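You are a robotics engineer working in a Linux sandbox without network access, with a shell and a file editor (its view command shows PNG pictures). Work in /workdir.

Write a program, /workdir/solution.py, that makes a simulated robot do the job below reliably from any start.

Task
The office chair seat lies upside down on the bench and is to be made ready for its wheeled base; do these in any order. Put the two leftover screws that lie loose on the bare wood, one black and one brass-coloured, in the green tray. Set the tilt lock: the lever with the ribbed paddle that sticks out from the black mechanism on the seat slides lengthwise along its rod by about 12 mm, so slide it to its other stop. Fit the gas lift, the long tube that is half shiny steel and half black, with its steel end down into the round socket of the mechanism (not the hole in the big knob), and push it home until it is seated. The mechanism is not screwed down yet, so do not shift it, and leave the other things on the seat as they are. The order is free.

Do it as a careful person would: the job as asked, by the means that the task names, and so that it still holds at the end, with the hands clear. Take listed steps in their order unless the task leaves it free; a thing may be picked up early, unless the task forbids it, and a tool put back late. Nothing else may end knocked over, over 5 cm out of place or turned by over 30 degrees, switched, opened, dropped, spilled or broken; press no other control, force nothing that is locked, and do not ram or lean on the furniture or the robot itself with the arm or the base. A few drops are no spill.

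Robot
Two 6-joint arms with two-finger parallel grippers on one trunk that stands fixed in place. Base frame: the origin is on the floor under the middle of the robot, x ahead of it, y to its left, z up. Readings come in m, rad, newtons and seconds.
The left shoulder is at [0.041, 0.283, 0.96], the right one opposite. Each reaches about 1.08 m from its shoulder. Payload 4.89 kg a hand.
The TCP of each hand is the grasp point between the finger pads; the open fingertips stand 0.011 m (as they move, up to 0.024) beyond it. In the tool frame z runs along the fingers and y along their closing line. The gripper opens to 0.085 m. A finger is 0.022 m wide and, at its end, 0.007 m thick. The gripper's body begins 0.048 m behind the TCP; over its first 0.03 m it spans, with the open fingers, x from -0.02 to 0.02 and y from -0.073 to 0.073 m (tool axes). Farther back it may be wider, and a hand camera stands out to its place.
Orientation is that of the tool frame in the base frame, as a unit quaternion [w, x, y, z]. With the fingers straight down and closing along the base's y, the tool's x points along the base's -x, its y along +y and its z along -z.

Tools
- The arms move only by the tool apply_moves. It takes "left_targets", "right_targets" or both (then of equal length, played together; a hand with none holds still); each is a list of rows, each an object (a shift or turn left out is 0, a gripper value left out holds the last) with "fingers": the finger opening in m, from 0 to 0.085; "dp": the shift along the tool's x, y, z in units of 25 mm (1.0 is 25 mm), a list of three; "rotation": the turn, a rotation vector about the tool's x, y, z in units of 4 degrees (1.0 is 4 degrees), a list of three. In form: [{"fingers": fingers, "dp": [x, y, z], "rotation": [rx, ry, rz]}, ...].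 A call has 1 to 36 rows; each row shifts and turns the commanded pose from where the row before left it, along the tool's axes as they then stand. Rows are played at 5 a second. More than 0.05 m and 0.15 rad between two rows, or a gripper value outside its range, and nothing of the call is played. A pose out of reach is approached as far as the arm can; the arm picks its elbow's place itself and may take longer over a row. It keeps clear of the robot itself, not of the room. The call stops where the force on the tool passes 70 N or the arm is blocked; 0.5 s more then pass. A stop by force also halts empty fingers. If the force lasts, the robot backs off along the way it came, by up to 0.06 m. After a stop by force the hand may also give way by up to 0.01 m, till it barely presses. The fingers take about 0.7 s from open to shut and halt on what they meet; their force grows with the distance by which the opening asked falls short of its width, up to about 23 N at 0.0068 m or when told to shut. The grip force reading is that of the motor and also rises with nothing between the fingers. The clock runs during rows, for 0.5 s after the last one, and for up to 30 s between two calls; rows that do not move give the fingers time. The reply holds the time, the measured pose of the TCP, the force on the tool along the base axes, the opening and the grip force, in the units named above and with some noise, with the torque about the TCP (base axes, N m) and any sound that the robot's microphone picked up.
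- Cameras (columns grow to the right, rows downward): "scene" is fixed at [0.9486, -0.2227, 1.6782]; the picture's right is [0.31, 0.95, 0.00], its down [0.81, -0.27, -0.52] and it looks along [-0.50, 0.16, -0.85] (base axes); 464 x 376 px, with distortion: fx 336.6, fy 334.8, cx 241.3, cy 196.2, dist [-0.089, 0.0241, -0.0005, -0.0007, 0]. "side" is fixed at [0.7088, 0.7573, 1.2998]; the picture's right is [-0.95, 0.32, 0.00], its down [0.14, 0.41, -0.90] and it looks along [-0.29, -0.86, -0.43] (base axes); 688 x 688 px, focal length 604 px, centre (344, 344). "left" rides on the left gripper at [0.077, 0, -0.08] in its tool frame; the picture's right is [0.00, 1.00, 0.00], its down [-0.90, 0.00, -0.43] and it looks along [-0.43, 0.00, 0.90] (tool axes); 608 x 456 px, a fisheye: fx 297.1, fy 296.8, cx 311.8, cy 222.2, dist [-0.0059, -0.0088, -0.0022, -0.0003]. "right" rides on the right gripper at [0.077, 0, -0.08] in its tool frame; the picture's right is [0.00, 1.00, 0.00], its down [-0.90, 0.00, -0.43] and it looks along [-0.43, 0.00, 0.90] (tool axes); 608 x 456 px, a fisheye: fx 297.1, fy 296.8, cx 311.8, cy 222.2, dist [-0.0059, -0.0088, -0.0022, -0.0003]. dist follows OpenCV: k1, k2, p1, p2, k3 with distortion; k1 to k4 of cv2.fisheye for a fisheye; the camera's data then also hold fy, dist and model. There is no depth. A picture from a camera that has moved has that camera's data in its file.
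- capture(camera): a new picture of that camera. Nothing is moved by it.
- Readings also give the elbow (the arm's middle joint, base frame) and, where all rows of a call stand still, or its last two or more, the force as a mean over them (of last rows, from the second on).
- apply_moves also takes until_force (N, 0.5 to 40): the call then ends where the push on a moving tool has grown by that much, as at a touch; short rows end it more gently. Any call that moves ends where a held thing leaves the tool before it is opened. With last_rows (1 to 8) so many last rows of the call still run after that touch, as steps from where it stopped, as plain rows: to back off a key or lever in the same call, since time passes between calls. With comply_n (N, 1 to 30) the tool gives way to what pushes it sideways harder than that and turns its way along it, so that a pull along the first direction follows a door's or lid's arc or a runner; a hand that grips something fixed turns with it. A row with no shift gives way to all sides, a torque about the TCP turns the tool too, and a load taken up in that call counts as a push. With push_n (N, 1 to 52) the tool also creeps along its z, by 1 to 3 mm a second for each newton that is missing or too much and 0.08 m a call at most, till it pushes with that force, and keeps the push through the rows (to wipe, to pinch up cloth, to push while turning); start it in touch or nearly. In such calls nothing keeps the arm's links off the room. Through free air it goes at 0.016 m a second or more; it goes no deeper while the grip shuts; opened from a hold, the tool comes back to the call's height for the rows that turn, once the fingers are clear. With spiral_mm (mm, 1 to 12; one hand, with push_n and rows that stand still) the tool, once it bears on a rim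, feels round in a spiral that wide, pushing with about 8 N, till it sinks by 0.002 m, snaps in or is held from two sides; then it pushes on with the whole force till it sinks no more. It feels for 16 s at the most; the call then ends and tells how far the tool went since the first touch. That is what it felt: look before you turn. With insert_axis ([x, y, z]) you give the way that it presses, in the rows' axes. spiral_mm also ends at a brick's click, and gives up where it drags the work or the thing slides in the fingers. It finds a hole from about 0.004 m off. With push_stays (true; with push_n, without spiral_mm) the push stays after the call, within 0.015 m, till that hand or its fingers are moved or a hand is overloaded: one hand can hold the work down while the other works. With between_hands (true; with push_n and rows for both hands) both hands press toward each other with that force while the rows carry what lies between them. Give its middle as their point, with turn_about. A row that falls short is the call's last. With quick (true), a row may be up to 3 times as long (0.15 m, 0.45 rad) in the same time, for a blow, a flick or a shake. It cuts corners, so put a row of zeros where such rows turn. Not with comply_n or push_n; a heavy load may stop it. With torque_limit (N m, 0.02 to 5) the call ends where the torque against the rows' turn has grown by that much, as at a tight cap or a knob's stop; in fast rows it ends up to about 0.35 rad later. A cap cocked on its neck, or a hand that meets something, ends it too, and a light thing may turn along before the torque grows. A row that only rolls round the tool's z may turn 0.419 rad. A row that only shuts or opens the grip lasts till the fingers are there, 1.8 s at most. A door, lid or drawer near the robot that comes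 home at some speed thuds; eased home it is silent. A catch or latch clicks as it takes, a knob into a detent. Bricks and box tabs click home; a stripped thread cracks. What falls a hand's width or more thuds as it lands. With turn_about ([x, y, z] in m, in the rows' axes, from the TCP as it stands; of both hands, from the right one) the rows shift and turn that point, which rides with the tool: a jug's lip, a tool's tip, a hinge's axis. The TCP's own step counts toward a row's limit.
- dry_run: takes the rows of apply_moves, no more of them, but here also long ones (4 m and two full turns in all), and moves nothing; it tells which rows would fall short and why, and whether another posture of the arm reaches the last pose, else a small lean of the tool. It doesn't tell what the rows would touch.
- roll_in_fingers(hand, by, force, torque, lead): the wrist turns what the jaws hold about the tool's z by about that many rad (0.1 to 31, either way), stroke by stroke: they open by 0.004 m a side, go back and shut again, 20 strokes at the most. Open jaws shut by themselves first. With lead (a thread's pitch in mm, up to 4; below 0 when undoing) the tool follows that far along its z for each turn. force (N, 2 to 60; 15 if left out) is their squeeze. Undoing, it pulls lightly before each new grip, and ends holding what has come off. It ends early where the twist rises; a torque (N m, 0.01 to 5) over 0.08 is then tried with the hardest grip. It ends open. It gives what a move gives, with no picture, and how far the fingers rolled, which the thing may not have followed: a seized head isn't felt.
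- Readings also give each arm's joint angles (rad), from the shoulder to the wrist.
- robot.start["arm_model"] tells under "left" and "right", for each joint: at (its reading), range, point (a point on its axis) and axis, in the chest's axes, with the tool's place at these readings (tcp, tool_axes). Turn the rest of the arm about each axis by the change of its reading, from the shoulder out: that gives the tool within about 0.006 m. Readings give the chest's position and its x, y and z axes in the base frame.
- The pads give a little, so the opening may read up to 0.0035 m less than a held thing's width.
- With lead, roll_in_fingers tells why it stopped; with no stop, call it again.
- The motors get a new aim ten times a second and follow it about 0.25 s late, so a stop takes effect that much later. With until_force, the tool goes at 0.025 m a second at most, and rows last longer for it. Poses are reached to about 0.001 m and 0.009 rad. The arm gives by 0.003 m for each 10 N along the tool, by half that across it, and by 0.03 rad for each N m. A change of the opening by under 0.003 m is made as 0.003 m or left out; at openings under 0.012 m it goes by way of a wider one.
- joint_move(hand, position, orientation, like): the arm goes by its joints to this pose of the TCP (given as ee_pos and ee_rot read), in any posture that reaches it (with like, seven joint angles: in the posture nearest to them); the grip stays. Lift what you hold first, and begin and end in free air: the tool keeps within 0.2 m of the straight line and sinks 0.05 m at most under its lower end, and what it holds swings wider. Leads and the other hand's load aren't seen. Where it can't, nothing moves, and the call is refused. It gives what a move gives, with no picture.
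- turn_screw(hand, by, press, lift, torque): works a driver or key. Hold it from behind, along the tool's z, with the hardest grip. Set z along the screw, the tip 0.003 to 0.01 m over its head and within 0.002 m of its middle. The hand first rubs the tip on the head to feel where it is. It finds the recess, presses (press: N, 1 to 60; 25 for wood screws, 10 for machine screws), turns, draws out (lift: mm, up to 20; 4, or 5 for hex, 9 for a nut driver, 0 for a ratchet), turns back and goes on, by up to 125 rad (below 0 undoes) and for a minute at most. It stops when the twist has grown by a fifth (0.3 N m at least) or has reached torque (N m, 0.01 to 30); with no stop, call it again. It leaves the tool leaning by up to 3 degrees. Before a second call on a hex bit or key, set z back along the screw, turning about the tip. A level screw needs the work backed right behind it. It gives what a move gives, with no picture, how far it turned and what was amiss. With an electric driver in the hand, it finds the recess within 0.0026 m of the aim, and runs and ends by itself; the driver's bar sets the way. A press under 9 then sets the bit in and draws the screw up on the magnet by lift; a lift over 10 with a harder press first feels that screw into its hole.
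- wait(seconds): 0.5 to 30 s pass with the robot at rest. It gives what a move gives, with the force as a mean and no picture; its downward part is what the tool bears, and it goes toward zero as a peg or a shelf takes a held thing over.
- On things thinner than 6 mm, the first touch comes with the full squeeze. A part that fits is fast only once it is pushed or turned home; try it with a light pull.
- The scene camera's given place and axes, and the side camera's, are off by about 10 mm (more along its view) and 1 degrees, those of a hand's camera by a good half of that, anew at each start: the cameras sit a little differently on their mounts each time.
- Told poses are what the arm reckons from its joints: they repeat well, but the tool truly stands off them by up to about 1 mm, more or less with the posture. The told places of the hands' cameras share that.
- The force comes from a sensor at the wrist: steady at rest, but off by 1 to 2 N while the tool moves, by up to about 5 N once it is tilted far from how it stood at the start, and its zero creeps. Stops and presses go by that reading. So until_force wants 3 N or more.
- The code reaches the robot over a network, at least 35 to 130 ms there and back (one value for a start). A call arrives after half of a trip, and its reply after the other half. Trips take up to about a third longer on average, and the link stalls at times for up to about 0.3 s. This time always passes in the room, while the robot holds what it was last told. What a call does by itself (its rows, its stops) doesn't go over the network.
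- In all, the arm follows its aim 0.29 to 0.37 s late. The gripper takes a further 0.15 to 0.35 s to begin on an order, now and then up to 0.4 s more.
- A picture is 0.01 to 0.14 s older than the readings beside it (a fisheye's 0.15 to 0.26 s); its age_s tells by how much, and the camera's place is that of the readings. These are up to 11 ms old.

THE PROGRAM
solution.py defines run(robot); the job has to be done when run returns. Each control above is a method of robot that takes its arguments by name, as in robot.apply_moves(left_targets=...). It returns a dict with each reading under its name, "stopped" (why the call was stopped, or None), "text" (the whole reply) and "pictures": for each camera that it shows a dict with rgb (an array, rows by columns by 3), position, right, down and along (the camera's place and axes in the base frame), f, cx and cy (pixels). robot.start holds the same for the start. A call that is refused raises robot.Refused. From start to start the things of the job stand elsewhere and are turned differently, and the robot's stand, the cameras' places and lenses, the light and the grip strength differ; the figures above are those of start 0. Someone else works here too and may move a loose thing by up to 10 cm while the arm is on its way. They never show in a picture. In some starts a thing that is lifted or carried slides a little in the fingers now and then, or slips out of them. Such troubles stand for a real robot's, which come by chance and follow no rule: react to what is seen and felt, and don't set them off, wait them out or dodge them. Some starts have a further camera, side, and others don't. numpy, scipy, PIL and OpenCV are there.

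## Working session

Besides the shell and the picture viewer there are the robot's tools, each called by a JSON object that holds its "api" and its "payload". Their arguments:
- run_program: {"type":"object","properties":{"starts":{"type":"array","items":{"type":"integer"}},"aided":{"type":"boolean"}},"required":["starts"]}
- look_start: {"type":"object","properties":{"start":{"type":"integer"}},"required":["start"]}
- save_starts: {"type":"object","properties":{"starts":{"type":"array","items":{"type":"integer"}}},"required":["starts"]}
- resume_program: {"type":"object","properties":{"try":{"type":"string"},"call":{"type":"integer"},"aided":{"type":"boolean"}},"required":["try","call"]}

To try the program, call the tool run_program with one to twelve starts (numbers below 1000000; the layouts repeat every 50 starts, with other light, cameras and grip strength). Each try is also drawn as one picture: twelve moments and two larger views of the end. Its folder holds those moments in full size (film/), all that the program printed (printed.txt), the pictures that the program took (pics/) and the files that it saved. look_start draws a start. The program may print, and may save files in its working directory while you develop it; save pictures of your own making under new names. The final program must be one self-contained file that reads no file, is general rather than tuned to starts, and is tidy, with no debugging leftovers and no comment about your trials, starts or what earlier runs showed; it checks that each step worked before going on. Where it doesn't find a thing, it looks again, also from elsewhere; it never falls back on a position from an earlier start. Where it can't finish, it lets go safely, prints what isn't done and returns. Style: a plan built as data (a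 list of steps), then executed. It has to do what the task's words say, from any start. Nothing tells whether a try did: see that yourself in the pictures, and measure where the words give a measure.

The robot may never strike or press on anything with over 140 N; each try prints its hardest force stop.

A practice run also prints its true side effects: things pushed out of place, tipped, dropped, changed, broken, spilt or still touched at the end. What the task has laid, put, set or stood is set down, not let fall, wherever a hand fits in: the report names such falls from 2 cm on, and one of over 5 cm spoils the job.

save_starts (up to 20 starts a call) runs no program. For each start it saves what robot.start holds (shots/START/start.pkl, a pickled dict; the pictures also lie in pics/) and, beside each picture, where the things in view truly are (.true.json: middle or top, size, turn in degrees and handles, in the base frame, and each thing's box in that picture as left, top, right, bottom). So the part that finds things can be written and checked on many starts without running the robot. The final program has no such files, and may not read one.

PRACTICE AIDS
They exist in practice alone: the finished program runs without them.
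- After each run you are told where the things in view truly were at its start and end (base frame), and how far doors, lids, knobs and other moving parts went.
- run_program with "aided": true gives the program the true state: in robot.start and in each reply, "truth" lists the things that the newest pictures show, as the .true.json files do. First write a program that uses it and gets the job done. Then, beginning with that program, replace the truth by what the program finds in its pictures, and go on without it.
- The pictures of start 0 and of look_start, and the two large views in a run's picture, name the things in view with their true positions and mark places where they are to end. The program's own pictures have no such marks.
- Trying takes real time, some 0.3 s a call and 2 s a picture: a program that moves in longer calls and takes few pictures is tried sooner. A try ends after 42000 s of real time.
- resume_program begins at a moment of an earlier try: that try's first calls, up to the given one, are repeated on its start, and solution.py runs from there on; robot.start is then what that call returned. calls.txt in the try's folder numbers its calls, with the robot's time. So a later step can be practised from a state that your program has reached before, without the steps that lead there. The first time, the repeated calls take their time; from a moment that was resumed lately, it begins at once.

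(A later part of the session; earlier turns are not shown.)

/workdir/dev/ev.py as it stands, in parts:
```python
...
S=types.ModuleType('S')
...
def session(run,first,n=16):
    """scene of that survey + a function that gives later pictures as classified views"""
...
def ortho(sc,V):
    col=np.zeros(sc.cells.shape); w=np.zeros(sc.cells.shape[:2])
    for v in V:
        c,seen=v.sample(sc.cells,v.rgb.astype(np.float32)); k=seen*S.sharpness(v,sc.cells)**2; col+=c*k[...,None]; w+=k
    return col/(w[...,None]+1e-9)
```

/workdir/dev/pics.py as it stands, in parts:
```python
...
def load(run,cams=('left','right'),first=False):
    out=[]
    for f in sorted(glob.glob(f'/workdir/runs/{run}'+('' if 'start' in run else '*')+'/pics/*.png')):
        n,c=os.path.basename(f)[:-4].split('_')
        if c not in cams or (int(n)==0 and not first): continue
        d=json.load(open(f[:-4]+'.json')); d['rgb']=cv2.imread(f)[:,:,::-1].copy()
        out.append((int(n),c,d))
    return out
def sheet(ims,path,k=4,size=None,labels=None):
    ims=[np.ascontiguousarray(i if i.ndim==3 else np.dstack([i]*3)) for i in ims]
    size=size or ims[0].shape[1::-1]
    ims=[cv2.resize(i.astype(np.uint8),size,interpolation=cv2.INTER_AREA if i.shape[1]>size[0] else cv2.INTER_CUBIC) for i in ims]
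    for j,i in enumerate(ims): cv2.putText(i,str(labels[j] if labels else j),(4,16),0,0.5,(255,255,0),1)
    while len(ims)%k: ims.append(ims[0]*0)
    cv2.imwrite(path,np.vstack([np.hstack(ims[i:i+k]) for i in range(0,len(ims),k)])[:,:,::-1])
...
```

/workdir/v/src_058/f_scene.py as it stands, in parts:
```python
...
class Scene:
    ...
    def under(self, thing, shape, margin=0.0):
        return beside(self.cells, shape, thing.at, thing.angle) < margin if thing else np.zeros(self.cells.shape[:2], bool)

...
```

View /workdir/v/a.png

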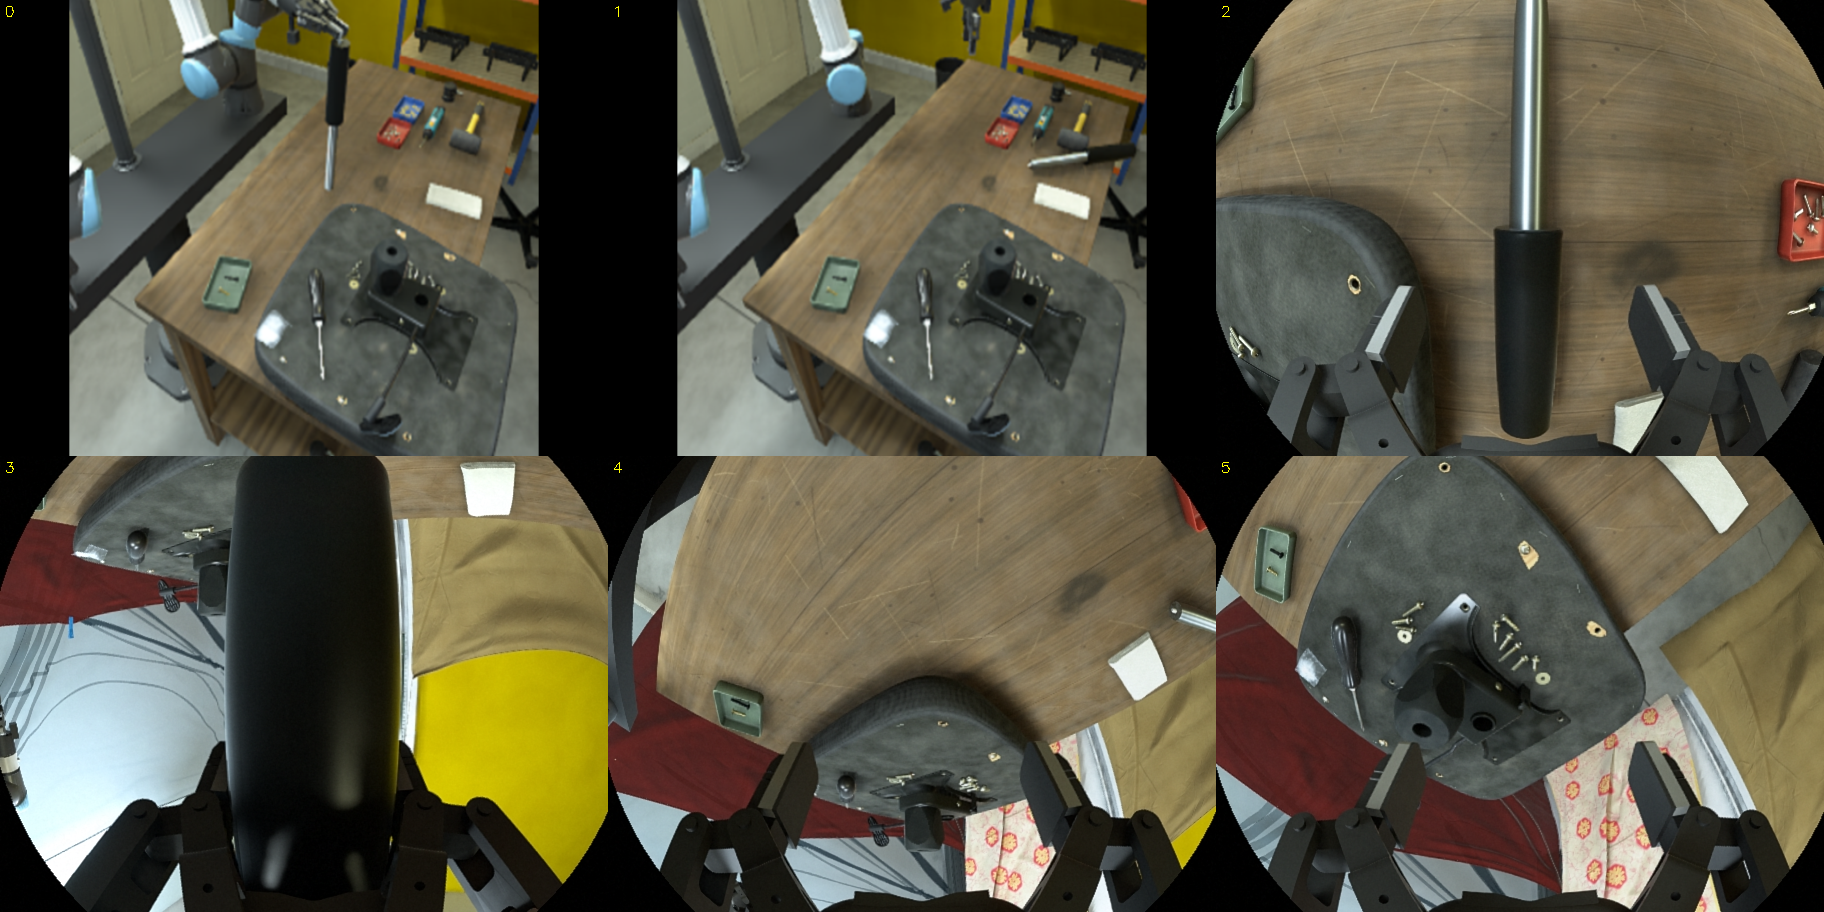

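```bash
cd /workdir && ls runs/058_start8127/pics | grep png | sed -n 24,40p | tr '\n' ' '; cat dev/peek.py; python3 - <<'E'
import json,glob
for f in sorted(glob.glob('/workdir/runs/058_start8127/pics/*_left.json'))[8:16]:
    d=json.load(open(f)); print(f[-13:],{k:d[k] for k in d if k in('position','along','time')})
E
grep -n -A22 'def find_shoulder' src/*.py | cut -d- -f3- | cut -c1-170; grep -n 'SLEEVE_LENGTH.*=\|LIFT_SHAPE =' src/*.py
```

```text
057_right.png 061_right.png 072_right.png 079_right.png 082_right.png 090_left.png 097_left.png 100_left.png 103_left.png 109_left.png 110_right.png 113_left.png 114_right.png 116_left.png 117_right.png 119_left.png 120_right.png """Throwaway: after the end of a try, look at the lever and the lift and print their true state."""
import numpy as np
from scipy.spatial.transform import Rotation
def run(robot):
    seen = {}
    def note(r):
        for t in r.get("truth", []):
            seen[t.get("name") or t.get("what") or str(t)[:40]] = t
    note(robot.start)
    for p in ([0.8, -0.42, 1.15],):
        robot.joint_move(hand="right", position=p, orientation=[0, 0, 1, 0])
        note(robot.capture(camera="right"))
    note(robot.capture(camera="scene"))
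    for k, t in seen.items():
        if any(w in str(k) for w in ("tilt", "gas lift", "lever")):
            print({a: b for a, b in t.items() if a != "box"})
027_left.json {'position': [0.3734, 0.5368, 1.1111], 'along': [0.4251, 0.0749, -0.9021]}
090_left.json {'position': [0.5681, 0.265, 0.9968], 'along': [0.098, 0.0014, -0.9952]}
097_left.json {'position': [0.5677, 0.2667, 0.8769], 'along': [0.0971, 0.0007, -0.9953]}
100_left.json {'position': [0.3959, 0.2624, 0.9543], 'along': [0.9955, 0.0133, 0.0933]}
103_left.json {'position': [0.4053, 0.3062, 1.0178], 'along': [0.9043, -0.4151, 0.0994]}
109_left.json {'position': [0.5288, 0.2486, 1.1309], 'along': [0.3906, 0.1812, -0.9026]}
113_left.json {'position': [0.3789, 0.2619, 1.1023], 'along': [0.0915, 0.0377, -0.9951]}
116_left.json {'position': [0.3768, 0.3546, 1.0216], 'along': [0.5463, -0.5443, -0.6366]}
src/e_mech.py:105:def find_shoulder(view, near, axis):
    """How far along the axis from near the steel of the held lift meets the sleeve, and how plain that is to see."""
    along = np.arange(-0.08, 0.02, 0.0005)
    light = steel_light(view, near, axis, along)
    drop = np.tanh(light[:-8] - light[8:]).mean(axis=1)
    return along[first_peak(drop) + 4], drop.max()


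def find_tube(views, tip):
    """The lower end and the axis of the steel tube that hangs about upright with that end near tip."""
    axis = UP
    for reach, most_slope in ((0.06, 0.2), (0.035, 0.08), (0.022, 0.014)):
        sightings = [sight_rod(view, tip, axis, [(0.025, 0.14, STEEL_RADIUS)], reach, most_slope) for view in views]
        across = np.linalg.pinv([sighting.side for sighting in sightings] + [axis])[:, :-1]
        tip = tip + across @ [sighting.offset for sighting in sightings]
        axis = unit(axis + across @ [sighting.slope for sighting in sightings])
    along = np.arange(-0.04, 0.04, 0.0005)
    drop = 0
    for view in views:
        light = steel_light(view, tip, axis, along)
        drop += np.tanh(light[8:] - light[:-8]).mean(axis=1)
    return tip + axis * along[-4 - 1 - first_peak(drop[::-1])], axis, min(sighting.score for sighting in sightings)

src/d_find.py:5:SLEEVE_LENGTH, SLEEVE_RADIUS = 0.188, 0.025
src/d_find.py:8:LIFT_SHAPE = [(-STEEL_LENGTH, 0, STEEL_RADIUS), (0, SLEEVE_LENGTH, SLEEVE_RADIUS)]
```

```bash
cd /workdir; grep -l 'not seen to be held' runs/*/printed.txt; grep -c . /dev/null; grep -h 'stand the gas lift' runs/0[45]*/printed.txt | cut -c1-130 | sed 's/\[.*\]/[]/' | sort | uniq -c | sort -rn | head -20
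```

```text
runs/045_start3339/printed.txt
runs/046_start0/printed.txt
runs/046_start4/printed.txt
runs/051_start12/printed.txt
0
     16 stand the gas lift in the socket: the gas lift or the mechanism is not to be seen
     15 stand the gas lift in the socket: the gas lift's sleeve is not in the fingers
      7 stand the gas lift in the socket: there is no room to take the gas lift
      7 stand the gas lift in the socket: the gas lift is no longer where it was
      5 not done: stand the gas lift in the socket; push the gas lift home; slide the tilt lock; let go of the gas lift
      4 stand the gas lift in the socket: the gas lift is not seen to be held near its middle
      1 stand the gas lift in the socket: the left hand did not get to [] (stopped in row 8 (left hand): the held thing l
      1 stand the gas lift in the socket: the left hand did not get to [] (stopped in row 7 (left hand): the held thing l
      1 stand the gas lift in the socket: the left hand did not get to [] (stopped in row 6 (left hand): the held thing l
      1 stand the gas lift in the socket: the left hand did not get to [] (stopped in row 17 (left hand): the held thing 
      1 stand the gas lift in the socket: the left hand did not get to [] (stopped in row 16 (left hand): the held thing 
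      1 stand the gas lift in the socket: the left hand did not get to [] (stopped in row 12 (left hand): the held thing 
```

```bash
cd /workdir && grep -n 'log(' src/h_lift.py | cut -c1-200; cat dev/logdefs.txt; for f in $(grep -l 'left the tool' runs/0[345]*/log.txt); do echo "## $f"; grep -B3 -A2 'left hand): the held thing left' $f | cut -c1-230; done | head -120
```

```text
54:        log("held", slid, score)
69:            log("sounded", self.place.scene.bench - self.tip_place()[2])
119:                log("way", path[-1][0], yaw_of(path[-1][1]))
146:        log("lift close", lift, (lift.at - scene.lift.at) * 1000, pose[0])
155:        log("taken", self.arms.width("left"))
164:        log("drag", drag)
170:        log("dragged", (self.arms.place("left") - pose[0]) * 1000, self.arms.width("left"), self.arms.force("left"))
212:        log("tube", (tip - self.tip_place()) * 1000, axis, score, [((rim.at - self.mechanism.at) * 1000, rim.score) for rim in rims])
219:        log("socket", socket, "tip", tip)
236:            log("miss", miss * 1000)
242:        log("entered", offset, (self.tip_place() - self.mechanism.at) * 1000, self.push())
257:            log("press", step, self.push(), self.depth())
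270:        log("steel", self.arms.width("right"), self.arms.force("right") - unloaded, self.arms.force("left"))
276:                log("push", self.push(), self.arms.force("right") - unloaded, self.depth())
282:        log("pulled", self.push(), self.depth())
298:        log("lever", lever, (lever.at - halfway) * 1000)
316:        log("rod", self.arms.width("right"), (gripped - place) * 1000, self.arms.force("right") - unloaded)
320:            log("slide", round(gone * 1000, 1), round(force, 1), self.arms.force("right") - unloaded, self.arms.force("left"))
349:        log("standing", axis, score)


def brief(x):
    if isinstance(x, dict):
        return "{" + " ".join(f"{k}:{brief(v)}" for k, v in x.items()) + "}"
    if isinstance(x, (tuple, list)):
        return "(" + " ".join(map(brief, x)) + ")"
    if isinstance(x, np.ndarray):
        return "[" + " ".join(f"{v:.4g}" if abs(v) > 1e-4 else "0" for v in x.ravel().round(4)) + "]"
    return f"{x:.4g}" if isinstance(x, (float, np.floating)) else str(x)


def log(*a, only=False):
    if a:
        with open("log.txt", "a") as file:
            file.write(" ".join(map(brief, a)) + "\n")
## runs/031_start4/log.txt
scene 0.7498 ([0.3565 -0.234 0.7748] 72.4 0.7963) ([0.5465 0.3218 0.7748] 170 0.8353) ([0.8695 -0.0545 0.8778] -5 0.9947) {black:([0.4655 -0.0345 0.7548] 18 False 0.7885) brass:([0.485 0.033 0.7758] 0 True 0.7255)}
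lift close ([0.5465 0.3207 0.7748] 170 0.6431) [-0.0076 -1.087 0] ([0.5549 0.3674 0.8609] [0.6705 0.4264 0.9339] [0.7969 0.3563 0.9826] [0.7464 0.2866 0.9998])
held 0.0115 0.6189
stopped: stopped in row 6 (left hand): the held thing left the tool; the commanded pose is now the measured one 136.7 [0.5417 0.3502 0.8293] [0.4481 -0.5204 1.08] 0 0.0853
TROUBLE Trouble the left hand did not get to [0.746 0.287 1.   ] (stopped in row 6 (left hand): the held thing left the tool; the commanded pose is now the measured one)
== stand the gas lift in the socket
scene 0.7495 ([0.3565 -0.2345 0.7745] 72.4 0.768) ([0.5525 0.343 0.7745] 166.6 0.8261) ([0.8695 -0.053 0.8775] -4 0.9928) {black:([0.4655 -0.035 0.7545] 18 False 0.7942) brass:([0.485 0.034 0.7755] 0 True 0.7248)}
## runs/032_start28/log.txt
lift close ([0.64 0.2155 0.7744] 0.8 0.6937) [-0.5 0.5 0] ([0.7336 0.2082 0.8605] [0.7715 0.1921 0.9335] [0.7835 0.1874 0.9822] [0.7905 0.2171 0.9994])
stopped: stopped in row 20 (left hand): the force on the tool changed by as much as was asked; the commanded pose now lies on the row's line, as far along as the tool got 132.1 [0.6634 0.2158 0.7775] [0.451 -0.5184 1.082] 0.0751 0
held -0.005 0.5099
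stopped: stopped in row 7 (left hand): the held thing left the tool; the commanded pose is now the measured one 137.6 [0.7276 0.208 0.8523] [0.4509 -0.5187 1.081] 0 0.0851
TROUBLE Trouble the left hand did not get to [0.79  0.217 0.999] (stopped in row 7 (left hand): the held thing left the tool; the commanded pose is now the measured one)
== stand the gas lift in the socket
scene 0.7491 ([0.443 -0.281 0.7741] 147.6 0.7288) ([0.6745 0.238 0.7741] 2.4 0.786) ([0.919 -0.104 0.8771] -4 0.9925) {black:None brass:None}
## runs/034_start103/log.txt
lift close ([0.641 0.2155 0.7737] -8.882e-16 0.6206) [-1 0.5 0] ([0.7348 0.2082 0.8598] [0.7725 0.1921 0.9328] [0.7842 0.1873 0.9816] [0.791 0.2171 0.9987])
held 0.0005 0.5251
heard: thud
stopped: stopped in row 8 (left hand): the held thing left the tool; the commanded pose is now the measured one 233.8 [0.7416 0.2052 0.8728] [0.4487 -0.5204 1.08] 0 0.0853
TROUBLE Trouble the left hand did not get to [0.791 0.217 0.999] (stopped in row 8 (left hand): the held thing left the tool; the commanded pose is now the measured one)
== stand the gas lift in the socket
scene 0.7491 ([0.398 -0.1435 0.7741] 90.8 0.8603) ([0.688 0.1629 0.7741] 1.6 0.5656) ([0.919 -0.1055 0.8771] -4 0.9936) {black:None brass:None}
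## runs/035_start103/log.txt
scene 0.7499 ([0.398 -0.1435 0.7749] 90.8 0.8609) ([0.6875 0.2204 0.7749] 1.6 0.7725) ([0.919 -0.1055 0.8779] -4 0.9937) {black:None brass:None}
lift close ([0.6865 0.2209 0.7749] 1.6 0.6051) [-0.9994 0.4581 0] [0.7095 0.221 0.7749]
held 0.001 0.5293
stopped: stopped in row 26 (left hand): the held thing left the tool; the commanded pose is now the measured one 382.2 [0.79 0.2234 1] [0.4495 -0.5207 1.079] 0.0265 0.0853
heard: thud, thud, thud
TROUBLE Trouble the left hand did not get to [0.791 0.223 1.   ] (stopped in row 26 (left hand): the held thing left the tool; the commanded pose is now the measured one)
== stand the gas lift in the socket
scene 0.7489 ([0.398 -0.1435 0.7739] 90.8 0.8718) None ([0.919 -0.1055 0.8769] -5 0.9925) {black:None brass:None}
## runs/036_start103/log.txt
way [0.5441 0.2165 0.9998] 1.6
lift close ([0.6865 0.2209 0.7748] 1.6 0.6134) [-0.4996 0.4721 0] [0.709 0.2211 0.7748]
held 0.001 0.5187
stopped: stopped in row 6 (left hand): the held thing left the tool; the commanded pose is now the measured one 394.1 [0.7035 0.2208 0.8675] [0.4496 -0.52 1.079] 0.0136 0.0853
TROUBLE Trouble the left hand did not get to [0.544 0.216 1.   ] (stopped in row 6 (left hand): the held thing left the tool; the commanded pose is now the measured one)
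== stand the gas lift in the socket
scene 0.7497 ([0.398 -0.1435 0.7747] 90.8 0.8617) ([0.6905 0.2259 0.7747] 1.8 0.7699) ([0.919 -0.1055 0.8777] -4 0.9948) {black:None brass:None}
## runs/037_start711/log.txt
way [0.447 0.2115 1] 0.8
lift close ([0.59 0.2155 0.7751] -8.882e-16 0.6308) [0 2 0] [0.612 0.2138 0.7751]
held 6.939e-17 0.5409
stopped: stopped in row 20 (left hand): the held thing left the tool; the commanded pose is now the measured one 211.6 [0.4454 0.212 0.9994] [0.4506 -0.5189 1.08] 0.04 0.0851
heard: thud, thud
TROUBLE Trouble the left hand did not get to [0.447 0.212 1.   ] (stopped in row 20 (left hand): the held thing left the tool; the commanded pose is now the measured one)
heard: thud
== stand the gas lift in the socket
## runs/039_start2163/log.txt
way [0.4975 0.2639 0.9999] 0.8
lift close ([0.54 0.2665 0.7749] -8.882e-16 0.587) [-0.5 2 0] [0.5625 0.2648 0.7749]
held 0.0015 0.5587
stopped: stopped in row 7 (left hand): the held thing left the tool; the commanded pose is now the measured one 289.4 [0.5829 0.2653 0.8796] [0.4496 -0.5197 1.08] 0.0081 0.0851
TROUBLE Trouble the left hand did not get to [0.498 0.264 1.   ] (stopped in row 7 (left hand): the held thing left the tool; the commanded pose is now the measured one)
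== stand the gas lift in the socket
scene 0.7495 ([0.2645 -0.1995 0.7745] 6.6 0.5915) ([0.5585 0.3303 0.7745] 4.2 0.7403) ([0.82 -0.0545 0.8775] -5 0.9431) {black:None brass:None}
## runs/045_start3339/log.txt
stopped: stopped in row 5 (left hand): the force on the tool passed its limit at 98 N (the readings are from after the stop); the commanded pose is now the measured one 176.7 [0.555 0.2267 1.137] [0.4508 -0.521 1.078] 0.0467 0.085
stopped: stopped in row 4 (left hand): the force on the tool passed its limit at 100 N (the readings are from after the stop); the commanded pose is now the measured one 179.4 [0.5458 0.2329 1.133] [0.4502 -0.521 1.079] 0.0467 0.0
stopped: stopped in row 4 (left hand): the force on the tool passed its limit at 88 N (the readings are from after the stop); the commanded pose is now the measured one 182 [0.5392 0.2388 1.126] [0.4506 -0.5208 1.079] 0.0513 0.085
stopped: stopped in row 6 (left hand): the held thing left the tool; the commanded pose is now the measured one 185.1 [0.5458 0.245 1.042] [0.4506 -0.5205 1.079] 0.0028 0.0851
== stand the gas lift in the socket
heard: thud, thud
--
taken 0.0504
held 0.0015 0.4956
heard: thud
stopped: stopped in row 8 (left hand): the held thing left the tool; the commanded pose is now the measured one 256.8 [0.629 0.3452 0.8631] [0.452 -0.5193 1.081] 0 0.0851
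TROUBLE Trouble the left hand did not get to [0.637 0.288 1.   ] (stopped in row 8 (left hand): the held thing left the tool; the commanded pose is now the measured one)
== stand the gas lift in the socket
scene 0.7493 ([0.418 -0.1595 0.7743] 165 0.8506) ([0.6414 0.3161 0.7743] 139.2 0.7583) ([0.82 -0.053 0.8773] -5 0.9297) {black:None brass:None}
## runs/045_start3813/log.txt
## runs/046_start1/log.txt
taken 0.0503
held 0.002 0.471
heard: thud, thud
stopped: stopped in row 7 (left hand): the held thing left the tool; the commanded pose is now the measured one 67.3 [0.5814 0.2653 0.8941] [0.4502 -0.5196 1.081] 0 0.0853
TROUBLE Trouble the gas lift's sleeve is not in the fingers
== stand the gas lift in the socket
--
lift close ([0.557 0.2585 0.775] 4.2 0.619) [0.0013 0.4634 0] [0.5789 0.2596 0.775]
taken 0.0503
held 6.939e-17 0.4344
stopped: stopped in row 6 (left hand): the held thing left the tool; the commanded pose is now the measured one 221.5 [0.585 0.2604 0.8763] [0.4509 -0.5199 1.081] 0.0109 0.0853
TROUBLE Trouble the gas lift's sleeve is not in the fingers
== stand the gas lift in the socket
## runs/051_start11/log.txt
held -0.0015 0.4521
STAGED loosening at row 3 of 17
heard: thud, thud
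stopped: stopped in row 6 (left hand): the held thing left the tool; the commanded pose is now the measured one 69.4 [0.6033 0.2151 0.875] [0.4515 -0.5201 1.081] 0.0372 0.0853
regripped [0.84 0.44 -0.08] 0
TROUBLE Trouble the gas lift's sleeve is not in the fingers
## runs/051_start21/log.txt
regripped [-1.46 1.1 -2.47] 0.048
held 0.0175 0.07041
heard: thud
stopped: stopped in row 12 (left hand): the held thing left the tool; the commanded pose is now the measured one 87.1 [0.4975 0.3136 1.242] [0.4495 -0.5201 1.08] 0 0.0852
TROUBLE Trouble the left hand did not get to [0.498 0.314 1.166] (stopped in row 12 (left hand): the held thing left the tool; the commanded pose is now the measured one)
== stand the gas lift in the socket
scene 0.75 ([0.47 -0.162 0.775] 74.2 0.8574) ([0.3396 0.4794 0.775] 144.2 0.5875) ([0.8695 -0.005 0.878] -5 0.9481) {black:([0.4655 0.0145 0.755] 18 False 0.7909) brass:([0.356 0.157 0.776] 0 True 0.735)}
## runs/051_start8/log.txt
held -0.001 0.4924
STAGED loosening at row 6 of 17
heard: thud
stopped: stopped in row 9 (left hand): the held thing left the tool; the commanded pose is now the measured one 73.8 [0.5532 0.2147 0.9299] [0.4506 -0.5203 1.081] 0 0.0851
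regripped [0.05 0.3 -0.75] 0
TROUBLE Trouble the gas lift's sleeve is not in the fingers
--
lift close ([0.5799 0.2937 0.7751] 355.8 0.5783) [-0.5631 1.279 0] [0.6025 0.2911 0.7751]
taken 0.0504
held -0.0005 0.4849
stopped: stopped in row 7 (left hand): the held thing left the tool; the commanded pose is now the measured one 151.7 [0.6224 0.2901 0.8903] [0.45 -0.5203 1.079] 0 0.0851
TROUBLE Trouble the gas lift's sleeve is not in the fingers
== stand the gas lift in the socket
## runs/053_start5940/log.txt
taken 0.0504
held 0.0015 0.5754
```

```bash
cd /workdir && cat > solution.py <<'E'
import numpy as np
def run(robot):
    def show(r, tag):
        print(tag, r["time"], np.round(r["left_ee_pos"], 4), r["left_force"], r.get("left_mean force"), r["left_grip_width"], r["left_grasp_force"], r["stopped"],
              [(t["name"], t["centre"]) for t in r.get("truth", []) if t["name"] == "gas lift"])
    print(robot.start["text"][:900])
    show(robot.start, "start")
    show(robot.wait(seconds=0.5), "wait")
    r = robot.capture(camera="scene")
    print([(t["name"], t["centre"]) for t in r.get("truth", []) if "gas lift" in t["name"]])
    robot.capture(camera="left")
E
```

```text
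(no output)
```

{"api": "resume_program", "payload": {"try": "058_start8127", "call": 82, "aided": true}}

```text
start 8127: the program ran to its end; ended at 161 s after 3 calls; force stops 0; side effects: lift swivel is still touched; picture: runs/059_start8127/film.png
truly, at the start (base frame, m): extra long blackened cross-head screw middle [0.465, -0.035, 0.754], turned -90.0 degrees; green parts tray middle [0.43, -0.152, 0.762], turned -71.0 degrees; brass-coloured cross-head screw middle [0.398, -0.036, 0.764], turned -124.0 degrees; tilt housing middle [0.832, -0.053, 0.856], turned to -0.0 degrees (shut 0.0, open 14.0); cross-head screw middle [0.758, 0.14, 0.815], turned -90.0 degrees; left front armrest thread middle [0.625, 0.15, 0.79], slid to -0.0 (shut 0.0, open 0.0); gas lift sleeve middle [0.679, 0.266, 0.775], turned to 0.0 degrees (shut 0.0, open 360.0); cross-head screw middle [0.809, 0.063, 0.829], turned 62.0 degrees; long cross-head screw middle [0.706, -0.008, 0.829], turned -37.0 degrees; tilt tension knob middle [0.79, -0.047, 0.911], turned to 360.0 degrees (shut 0.0, open 1080.0); cross-head screw middle [0.804, 0.042, 0.829], turned 18.0 degrees; gas lift middle [0.535, 0.266, 0.775], turned 90.0 degrees; cross-head screw middle [0.823, 0.04, 0.829], turned -11.0 degrees; scrap of clear wrapping film middle [0.616, -0.225, 0.83], its own corners [[0.596, -0.188, 0.825], [0.586, -0.257, 0.825], [0.635, -0.259, 0.825], [0.644, -0.201, 0.825]], 87% lying open; cross-head screw middle [0.704, -0.031, 0.829], turned -62.0 degrees; cross-head screw middle [0.665, -0.265, 0.815], turned -90.0 degrees
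truly, at the end (base frame, m): extra long blackened cross-head screw middle [0.424, -0.134, 0.758], turned -93.0 degrees; green parts tray middle [0.43, -0.152, 0.762], turned -71.0 degrees; brass-coloured cross-head screw middle [0.431, -0.172, 0.759], turned -91.0 degrees; tilt housing middle [0.832, -0.053, 0.856], turned to -0.0 degrees (shut 0.0, open 14.0); gas lift sleeve middle [0.484, 0.268, 1.047], turned to -0.0 degrees (shut 0.0, open 360.0); gas lift middle [0.494, 0.264, 0.902], turned 74.0 degrees; cross-head screw middle [0.758, 0.14, 0.815], turned -90.0 degrees; long cross-head screw middle [0.706, -0.008, 0.829], turned -37.0 degrees; scrap of clear wrapping film middle [0.616, -0.225, 0.83], its own corners [[0.596, -0.188, 0.825], [0.586, -0.257, 0.825], [0.635, -0.259, 0.825], [0.644, -0.201, 0.825]], 87% lying open; cross-head screw middle [0.665, -0.265, 0.815], turned -90.0 degrees; cross-head screw middle [0.704, -0.031, 0.829], turned -62.0 degrees; cross-head screw middle [0.809, 0.063, 0.829], turned 62.0 degrees; cross-head screw middle [0.715, -0.037, 0.829], turned -78.0 degrees; cross-head screw middle [0.574, 0.574, 0.758], turned 174.0 degrees; cross-head screw middle [0.804, 0.042, 0.829], turned 18.0 degrees; washer middle [0.719, -0.049, 0.826], turned -90.0 degrees
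truly, parts that move: tilt housing turns from 0 (shut) to 14 (open) degrees: -0 at the start, -0 to -0 on the way, -0 at the end; left front armrest thread slides from 0 (shut) to 0 (open) mm: -0 at the start, -0 to -0 on the way, -0 at the end; gas lift sleeve turns from 0 (shut) to 360 (open) degrees: 0 at the start, 0 to 0 on the way, -0 at the end; tilt tension knob turns from 0 (shut) to 1080 (open) degrees: 360 at the start, 360 to 360 on the way, 360 at the end; gas lift release pin slides from 0 (shut) to 7 (open) mm: -0 at the start, -0 to -0 on the way, -0 at the end; height lever turns from 0 (shut) to 25 (open) degrees: -0 at the start, -0 to -0 on the way, -0 at the end; driver bit turns from 0 (shut) to 360 (open) degrees: 0 at the start, 0 to 0 on the way, 0 at the end; screw-in key slides from 0 (shut) to 3 (open) mm: -0 at the start, -0 to -0 on the way, -0 at the end
time: 159.2
left_ee_pos: [0.4972, 0.2618, 1.0632]
left_ee_rot: [0.563, 0.172, 0.8, -0.119]
left_force: [-0.1, -0.9, 3.4]
left_torque: [0.25, 0.35, 0.12]
left_grip_width: 0.0508
left_grasp_force: 0.2
left_joint angles: [-0.319, -0.155, 0.0, 2.704, 3.665, 0.885, -0.302]
left_elbow: [0.0001, 0.3929, 1.38]
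right_ee_pos: [0.4507, -0.5211, 1.078]
right_ee_rot: [0.001, -0.002, 1.0, 0.003]
right_force: [0.2, 0.3, 0.2]
right_torque: [-0.01, 0.0, 0.01]
right_grip_width: 0.0853
right_grasp_force: 0.0
right_joint angles: [-0.595, -0.257, 0.0, 1.958, 1.7, 1.566, -0.599]
right_elbow: [-0.025, -0.354, 1.371]
left joints allow a turn about the tool's z of: [2.618, -3.316]
chest position: [-0.0002, 0.0001, 0.9599]
chest axes: [[1.0, 0.0, 0.0], [0.0, 1.0, 0.0], [0.0, 0.0, 1.0]]
stopped in row 6 (left hand): the force on the tool changed by as much as was asked; the commanded pose now lies on the row's lin
start 159.2 [0.4972 0.2618 1.0632] [-0.1, -0.9, 3.4] None 0.0508 0.2 stopped in row 6 (left hand): the force on the tool changed by as much as was asked; the commanded pose now lies on the row's line, as far along as the tool got [('gas lift', [0.494, 0.264, 0.902])]
wait 160.3 [0.4977 0.2624 1.063 ] [-0.4, -1.2, 3.4] [-0.45, -1.08, 3.66] 0.05 24.3 None [('gas lift', [0.494, 0.264, 0.902])]
[('gas lift sleeve', [0.484, 0.268, 1.047]), ('gas lift', [0.494, 0.264, 0.902]), ('gas lift release pin', [0.505, 0.26, 0.754])]
```

```bash
cd /workdir && wc -l solution.py v/sol_final_058.py && diff -rq src v/src_058; ls runs | tail -3
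```

```text
   11 solution.py
 1483 v/sol_final_058.py
 1494 total
058_start8016
058_start8127
059_start8127
```

{"api": "resume_program", "payload": {"try": "058_start8127", "call": 85, "aided": true}}

```text
start 8127: the program ran to its end; ended at 166 s after 3 calls; force stops 0; side effects: lift swivel is still touched; picture: runs/060_start8127/film.png
truly, at the start (base frame, m): extra long blackened cross-head screw middle [0.465, -0.035, 0.754], turned -90.0 degrees; green parts tray middle [0.43, -0.152, 0.762], turned -71.0 degrees; brass-coloured cross-head screw middle [0.398, -0.036, 0.764], turned -124.0 degrees; tilt housing middle [0.832, -0.053, 0.856], turned to -0.0 degrees (shut 0.0, open 14.0); cross-head screw middle [0.758, 0.14, 0.815], turned -90.0 degrees; left front armrest thread middle [0.625, 0.15, 0.79], slid to -0.0 (shut 0.0, open 0.0); gas lift sleeve middle [0.679, 0.266, 0.775], turned to 0.0 degrees (shut 0.0, open 360.0); cross-head screw middle [0.809, 0.063, 0.829], turned 62.0 degrees; long cross-head screw middle [0.706, -0.008, 0.829], turned -37.0 degrees; tilt tension knob middle [0.79, -0.047, 0.911], turned to 360.0 degrees (shut 0.0, open 1080.0); cross-head screw middle [0.804, 0.042, 0.829], turned 18.0 degrees; gas lift middle [0.535, 0.266, 0.775], turned 90.0 degrees; cross-head screw middle [0.823, 0.04, 0.829], turned -11.0 degrees; scrap of clear wrapping film middle [0.616, -0.225, 0.83], its own corners [[0.596, -0.188, 0.825], [0.586, -0.257, 0.825], [0.635, -0.259, 0.825], [0.644, -0.201, 0.825]], 87% lying open; cross-head screw middle [0.704, -0.031, 0.829], turned -62.0 degrees; cross-head screw middle [0.665, -0.265, 0.815], turned -90.0 degrees
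truly, at the end (base frame, m): extra long blackened cross-head screw middle [0.424, -0.134, 0.758], turned -93.0 degrees; green parts tray middle [0.43, -0.152, 0.762], turned -71.0 degrees; brass-coloured cross-head screw middle [0.431, -0.172, 0.759], turned -91.0 degrees; tilt housing middle [0.832, -0.053, 0.856], turned to -0.0 degrees (shut 0.0, open 14.0); gas lift sleeve middle [0.492, 0.262, 1.148], turned to -0.0 degrees (shut 0.0, open 360.0); sliding end of the gas lift middle [0.49, 0.261, 1.198], slid to 0.0002 (shut 0.0, open 0.085); gas lift middle [0.498, 0.263, 1.004], turned 104.0 degrees; left front armrest thread middle [0.625, 0.15, 0.79], slid to -0.0 (shut 0.0, open 0.0); scrap of clear wrapping film middle [0.616, -0.225, 0.83], its own corners [[0.596, -0.188, 0.825], [0.586, -0.257, 0.825], [0.635, -0.259, 0.825], [0.644, -0.201, 0.825]], 87% lying open; cross-head screw middle [0.665, -0.265, 0.815], turned -90.0 degrees; cross-head screw middle [0.758, 0.14, 0.815], turned -90.0 degrees
truly, parts that move: tilt housing turns from 0 (shut) to 14 (open) degrees: -0 at the start, -0 to -0 on the way, -0 at the end; left front armrest thread slides from 0 (shut) to 0 (open) mm: -0 at the start, -0 to -0 on the way, -0 at the end; gas lift sleeve turns from 0 (shut) to 360 (open) degrees: 0 at the start, 0 to 0 on the way, -0 at the end; tilt tension knob turns from 0 (shut) to 1080 (open) degrees: 360 at the start, 360 to 360 on the way, 360 at the end; sliding end of the gas lift slides from 0 (shut) to 85 (open) mm: 0.2 at the start, 0.2 to 0.2 on the way, 0.2 at the end
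time: 164.8
left_ee_pos: [0.4984, 0.2624, 1.1552]
left_ee_rot: [0.571, -0.041, 0.82, 0.028]
left_force: [-0.2, -1.6, -6.1]
left_mean force: [-0.03, -0.91, -6.03]
left_torque: [0.05, 0.35, 0.16]
left_grip_width: 0.05
left_grasp_force: 24.4
left_joint angles: [0.202, -0.269, 0.0, 2.449, 3.381, 1.855, 0.108]
left_elbow: [-0.0521, 0.436, 1.3701]
right_ee_pos: [0.4509, -0.5212, 1.0779]
right_ee_rot: [0.001, -0.002, 1.0, 0.003]
right_force: [-0.2, 0.1, 0.1]
right_mean force: [-0.06, 0.12, 0.06]
right_torque: [0.01, -0.05, 0.01]
right_grip_width: 0.0853
right_grasp_force: 0.0
right_joint angles: [-0.595, -0.257, 0.0, 1.958, 1.7, 1.566, -0.599]
right_elbow: [-0.0251, -0.3539, 1.371]
left joints allow a turn about the tool's z of: [3.142, -2.967]
chest position: [0.0, 0.0002, 0.9599]
chest axes: [[1.0, 0.0, -0.0001], [0.0, 1.0, -0.0001], [0.0001, 0.0001, 1.0]]
start 164.8 [0.4984 0.2624 1.1552] [-0.2, -1.6, -6.1] [-0.03, -0.91, -6.03] 0.05 24.4 None [('gas lift', [0.498, 0.263, 1.004])]
wait 165.9 [0.4985 0.2624 1.1551] [-0.1, -1.4, -6.1] [-0.07, -1.54, -6.21] 0.05 24.8 None [('gas lift', [0.498, 0.263, 1.004])]
[('gas lift sleeve', [0.492, 0.262, 1.148]), ('sliding end of the gas lift', [0.49, 0.261, 1.198]), ('gas lift', [0.498, 0.263, 1.004])]
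```

```bash
cd /workdir && cat > dev/t1.py <<'E'
from ev import *
run='058_start8127'
sc,V,view=session(run,109)
print(sc.bench,sc.lift,sc.mechanism)
o=ortho(sc,V)
m=o.copy(); m[sc.bare]=m[sc.bare]*0.5+[0,100,0]; m[sc.clutter]=m[sc.clutter]*0.5+[120,0,0]; m[sc.under(sc.lift,S.LIFT_SHAPE)]=[0,0,255]
f=lambda a: cv2.resize(a[::-1,::-1].astype(np.uint8),None,fx=2,fy=2,interpolation=cv2.INTER_NEAREST)
sheet([f(o),f(m)],'/workdir/v/a.png',2)
E
dev/py dev/t1.py; ls runs/058_start7447/pics | grep png | sed -n 21,60p | tr '\n' ' '; grep -n -A28 '^def find_tray' src/d_find.py | cut -d- -f2- | cut -c1-170
```

```text
0.7497470259718972 Thing(at=array([0.8743, 0.6198, 0.7747]), angle=np.float64(42.6), score=np.float32(0.6321616)) Thing(at=array([ 0.8695, -0.0545,  0.8777]), angle=np.float64(-3.0), score=np.float32(0.90572095))
033_right.png 048_right.png 055_right.png 058_right.png 062_right.png 072_right.png 085_left.png 086_right.png 088_left.png 089_right.png 092_left.png 093_right.png 095_left.png 096_right.png 099_left.png 100_right.png 102_left.png 103_right.png 105_left.png 106_right.png 109_left.png 110_right.png 115_right.png 124_right.png 136_left.png 137_right.png 140_left.png 141_right.png 143_left.png 144_right.png 146_left.png 147_right.png 150_left.png 151_right.png 153_left.png 154_right.png 156_left.png 157_right.png 159_left.png 160_right.png 113:def find_tray(views, region, bench):
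    """The middle of the tray's rim and the bearing of its long side."""
    return find_shape(views, region, bench + TRAY_HEIGHT, tray_evidence, TRAY_SHAPE, 180)


def find_lift(views, region, bench):
    """The point of the lying gas lift's axis where its sleeve begins, and the bearing from steel to sleeve."""
    lift = find_shape(views, region, bench + SLEEVE_RADIUS, lift_evidence, LIFT_SHAPE, 360, sleeve_darkness)
    axis, side = heading(lift.angle), heading(lift.angle + 90)
    along, across = np.arange(-0.07, 0.07, 0.0005), np.arange(-0.012, 0.012, 0.001)
    top = lift.at + UP * STEEL_RADIUS + along[:, None, None] * axis + across[:, None] * side
    shine = fuse(views, top, "light")[0].max(axis=1)
    return lift._replace(at=lift.at + axis * along[np.argmax(shine[:-8] - shine[8:]) + 4])


def silhouette(view, tray):
    """A layer that marks the pixels which show the tray."""
    layer = np.zeros(view.clear.shape, np.float32)
    if tray:
        corners = block(*(np.array([-1, 1]) * (side / 2 + 0.002) for side in (TRAY_LENGTH, TRAY_WIDTH)), [-TRAY_HEIGHT, 0.001])
        cv2.fillConvexPoly(layer, cv2.convexHull(view.project(tray.at + outline(corners) @ turn(UP, tray.angle).T).astype(np.int32)), 1)
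    return layer


def stand_out(patch, size, hidden, plain):
    """How far the patch lies above its local median; where it is hidden, the plain parts nearby stand in for it."""
    nearby = cv2.blur(patch * plain, (2 * size,) * 2) / (cv2.blur(plain, (2 * size,) * 2) + 1e-6)
    coarse = np.clip(np.where(hidden > 0, nearby, patch) * 45, 0, 255).astype(np.uint8)
    return patch - cv2.GaussianBlur(cv2.medianBlur(coarse, size // 2 * 2 + 1).astype(np.float32) + 0.5, (0, 0), 1.5) / 45
```

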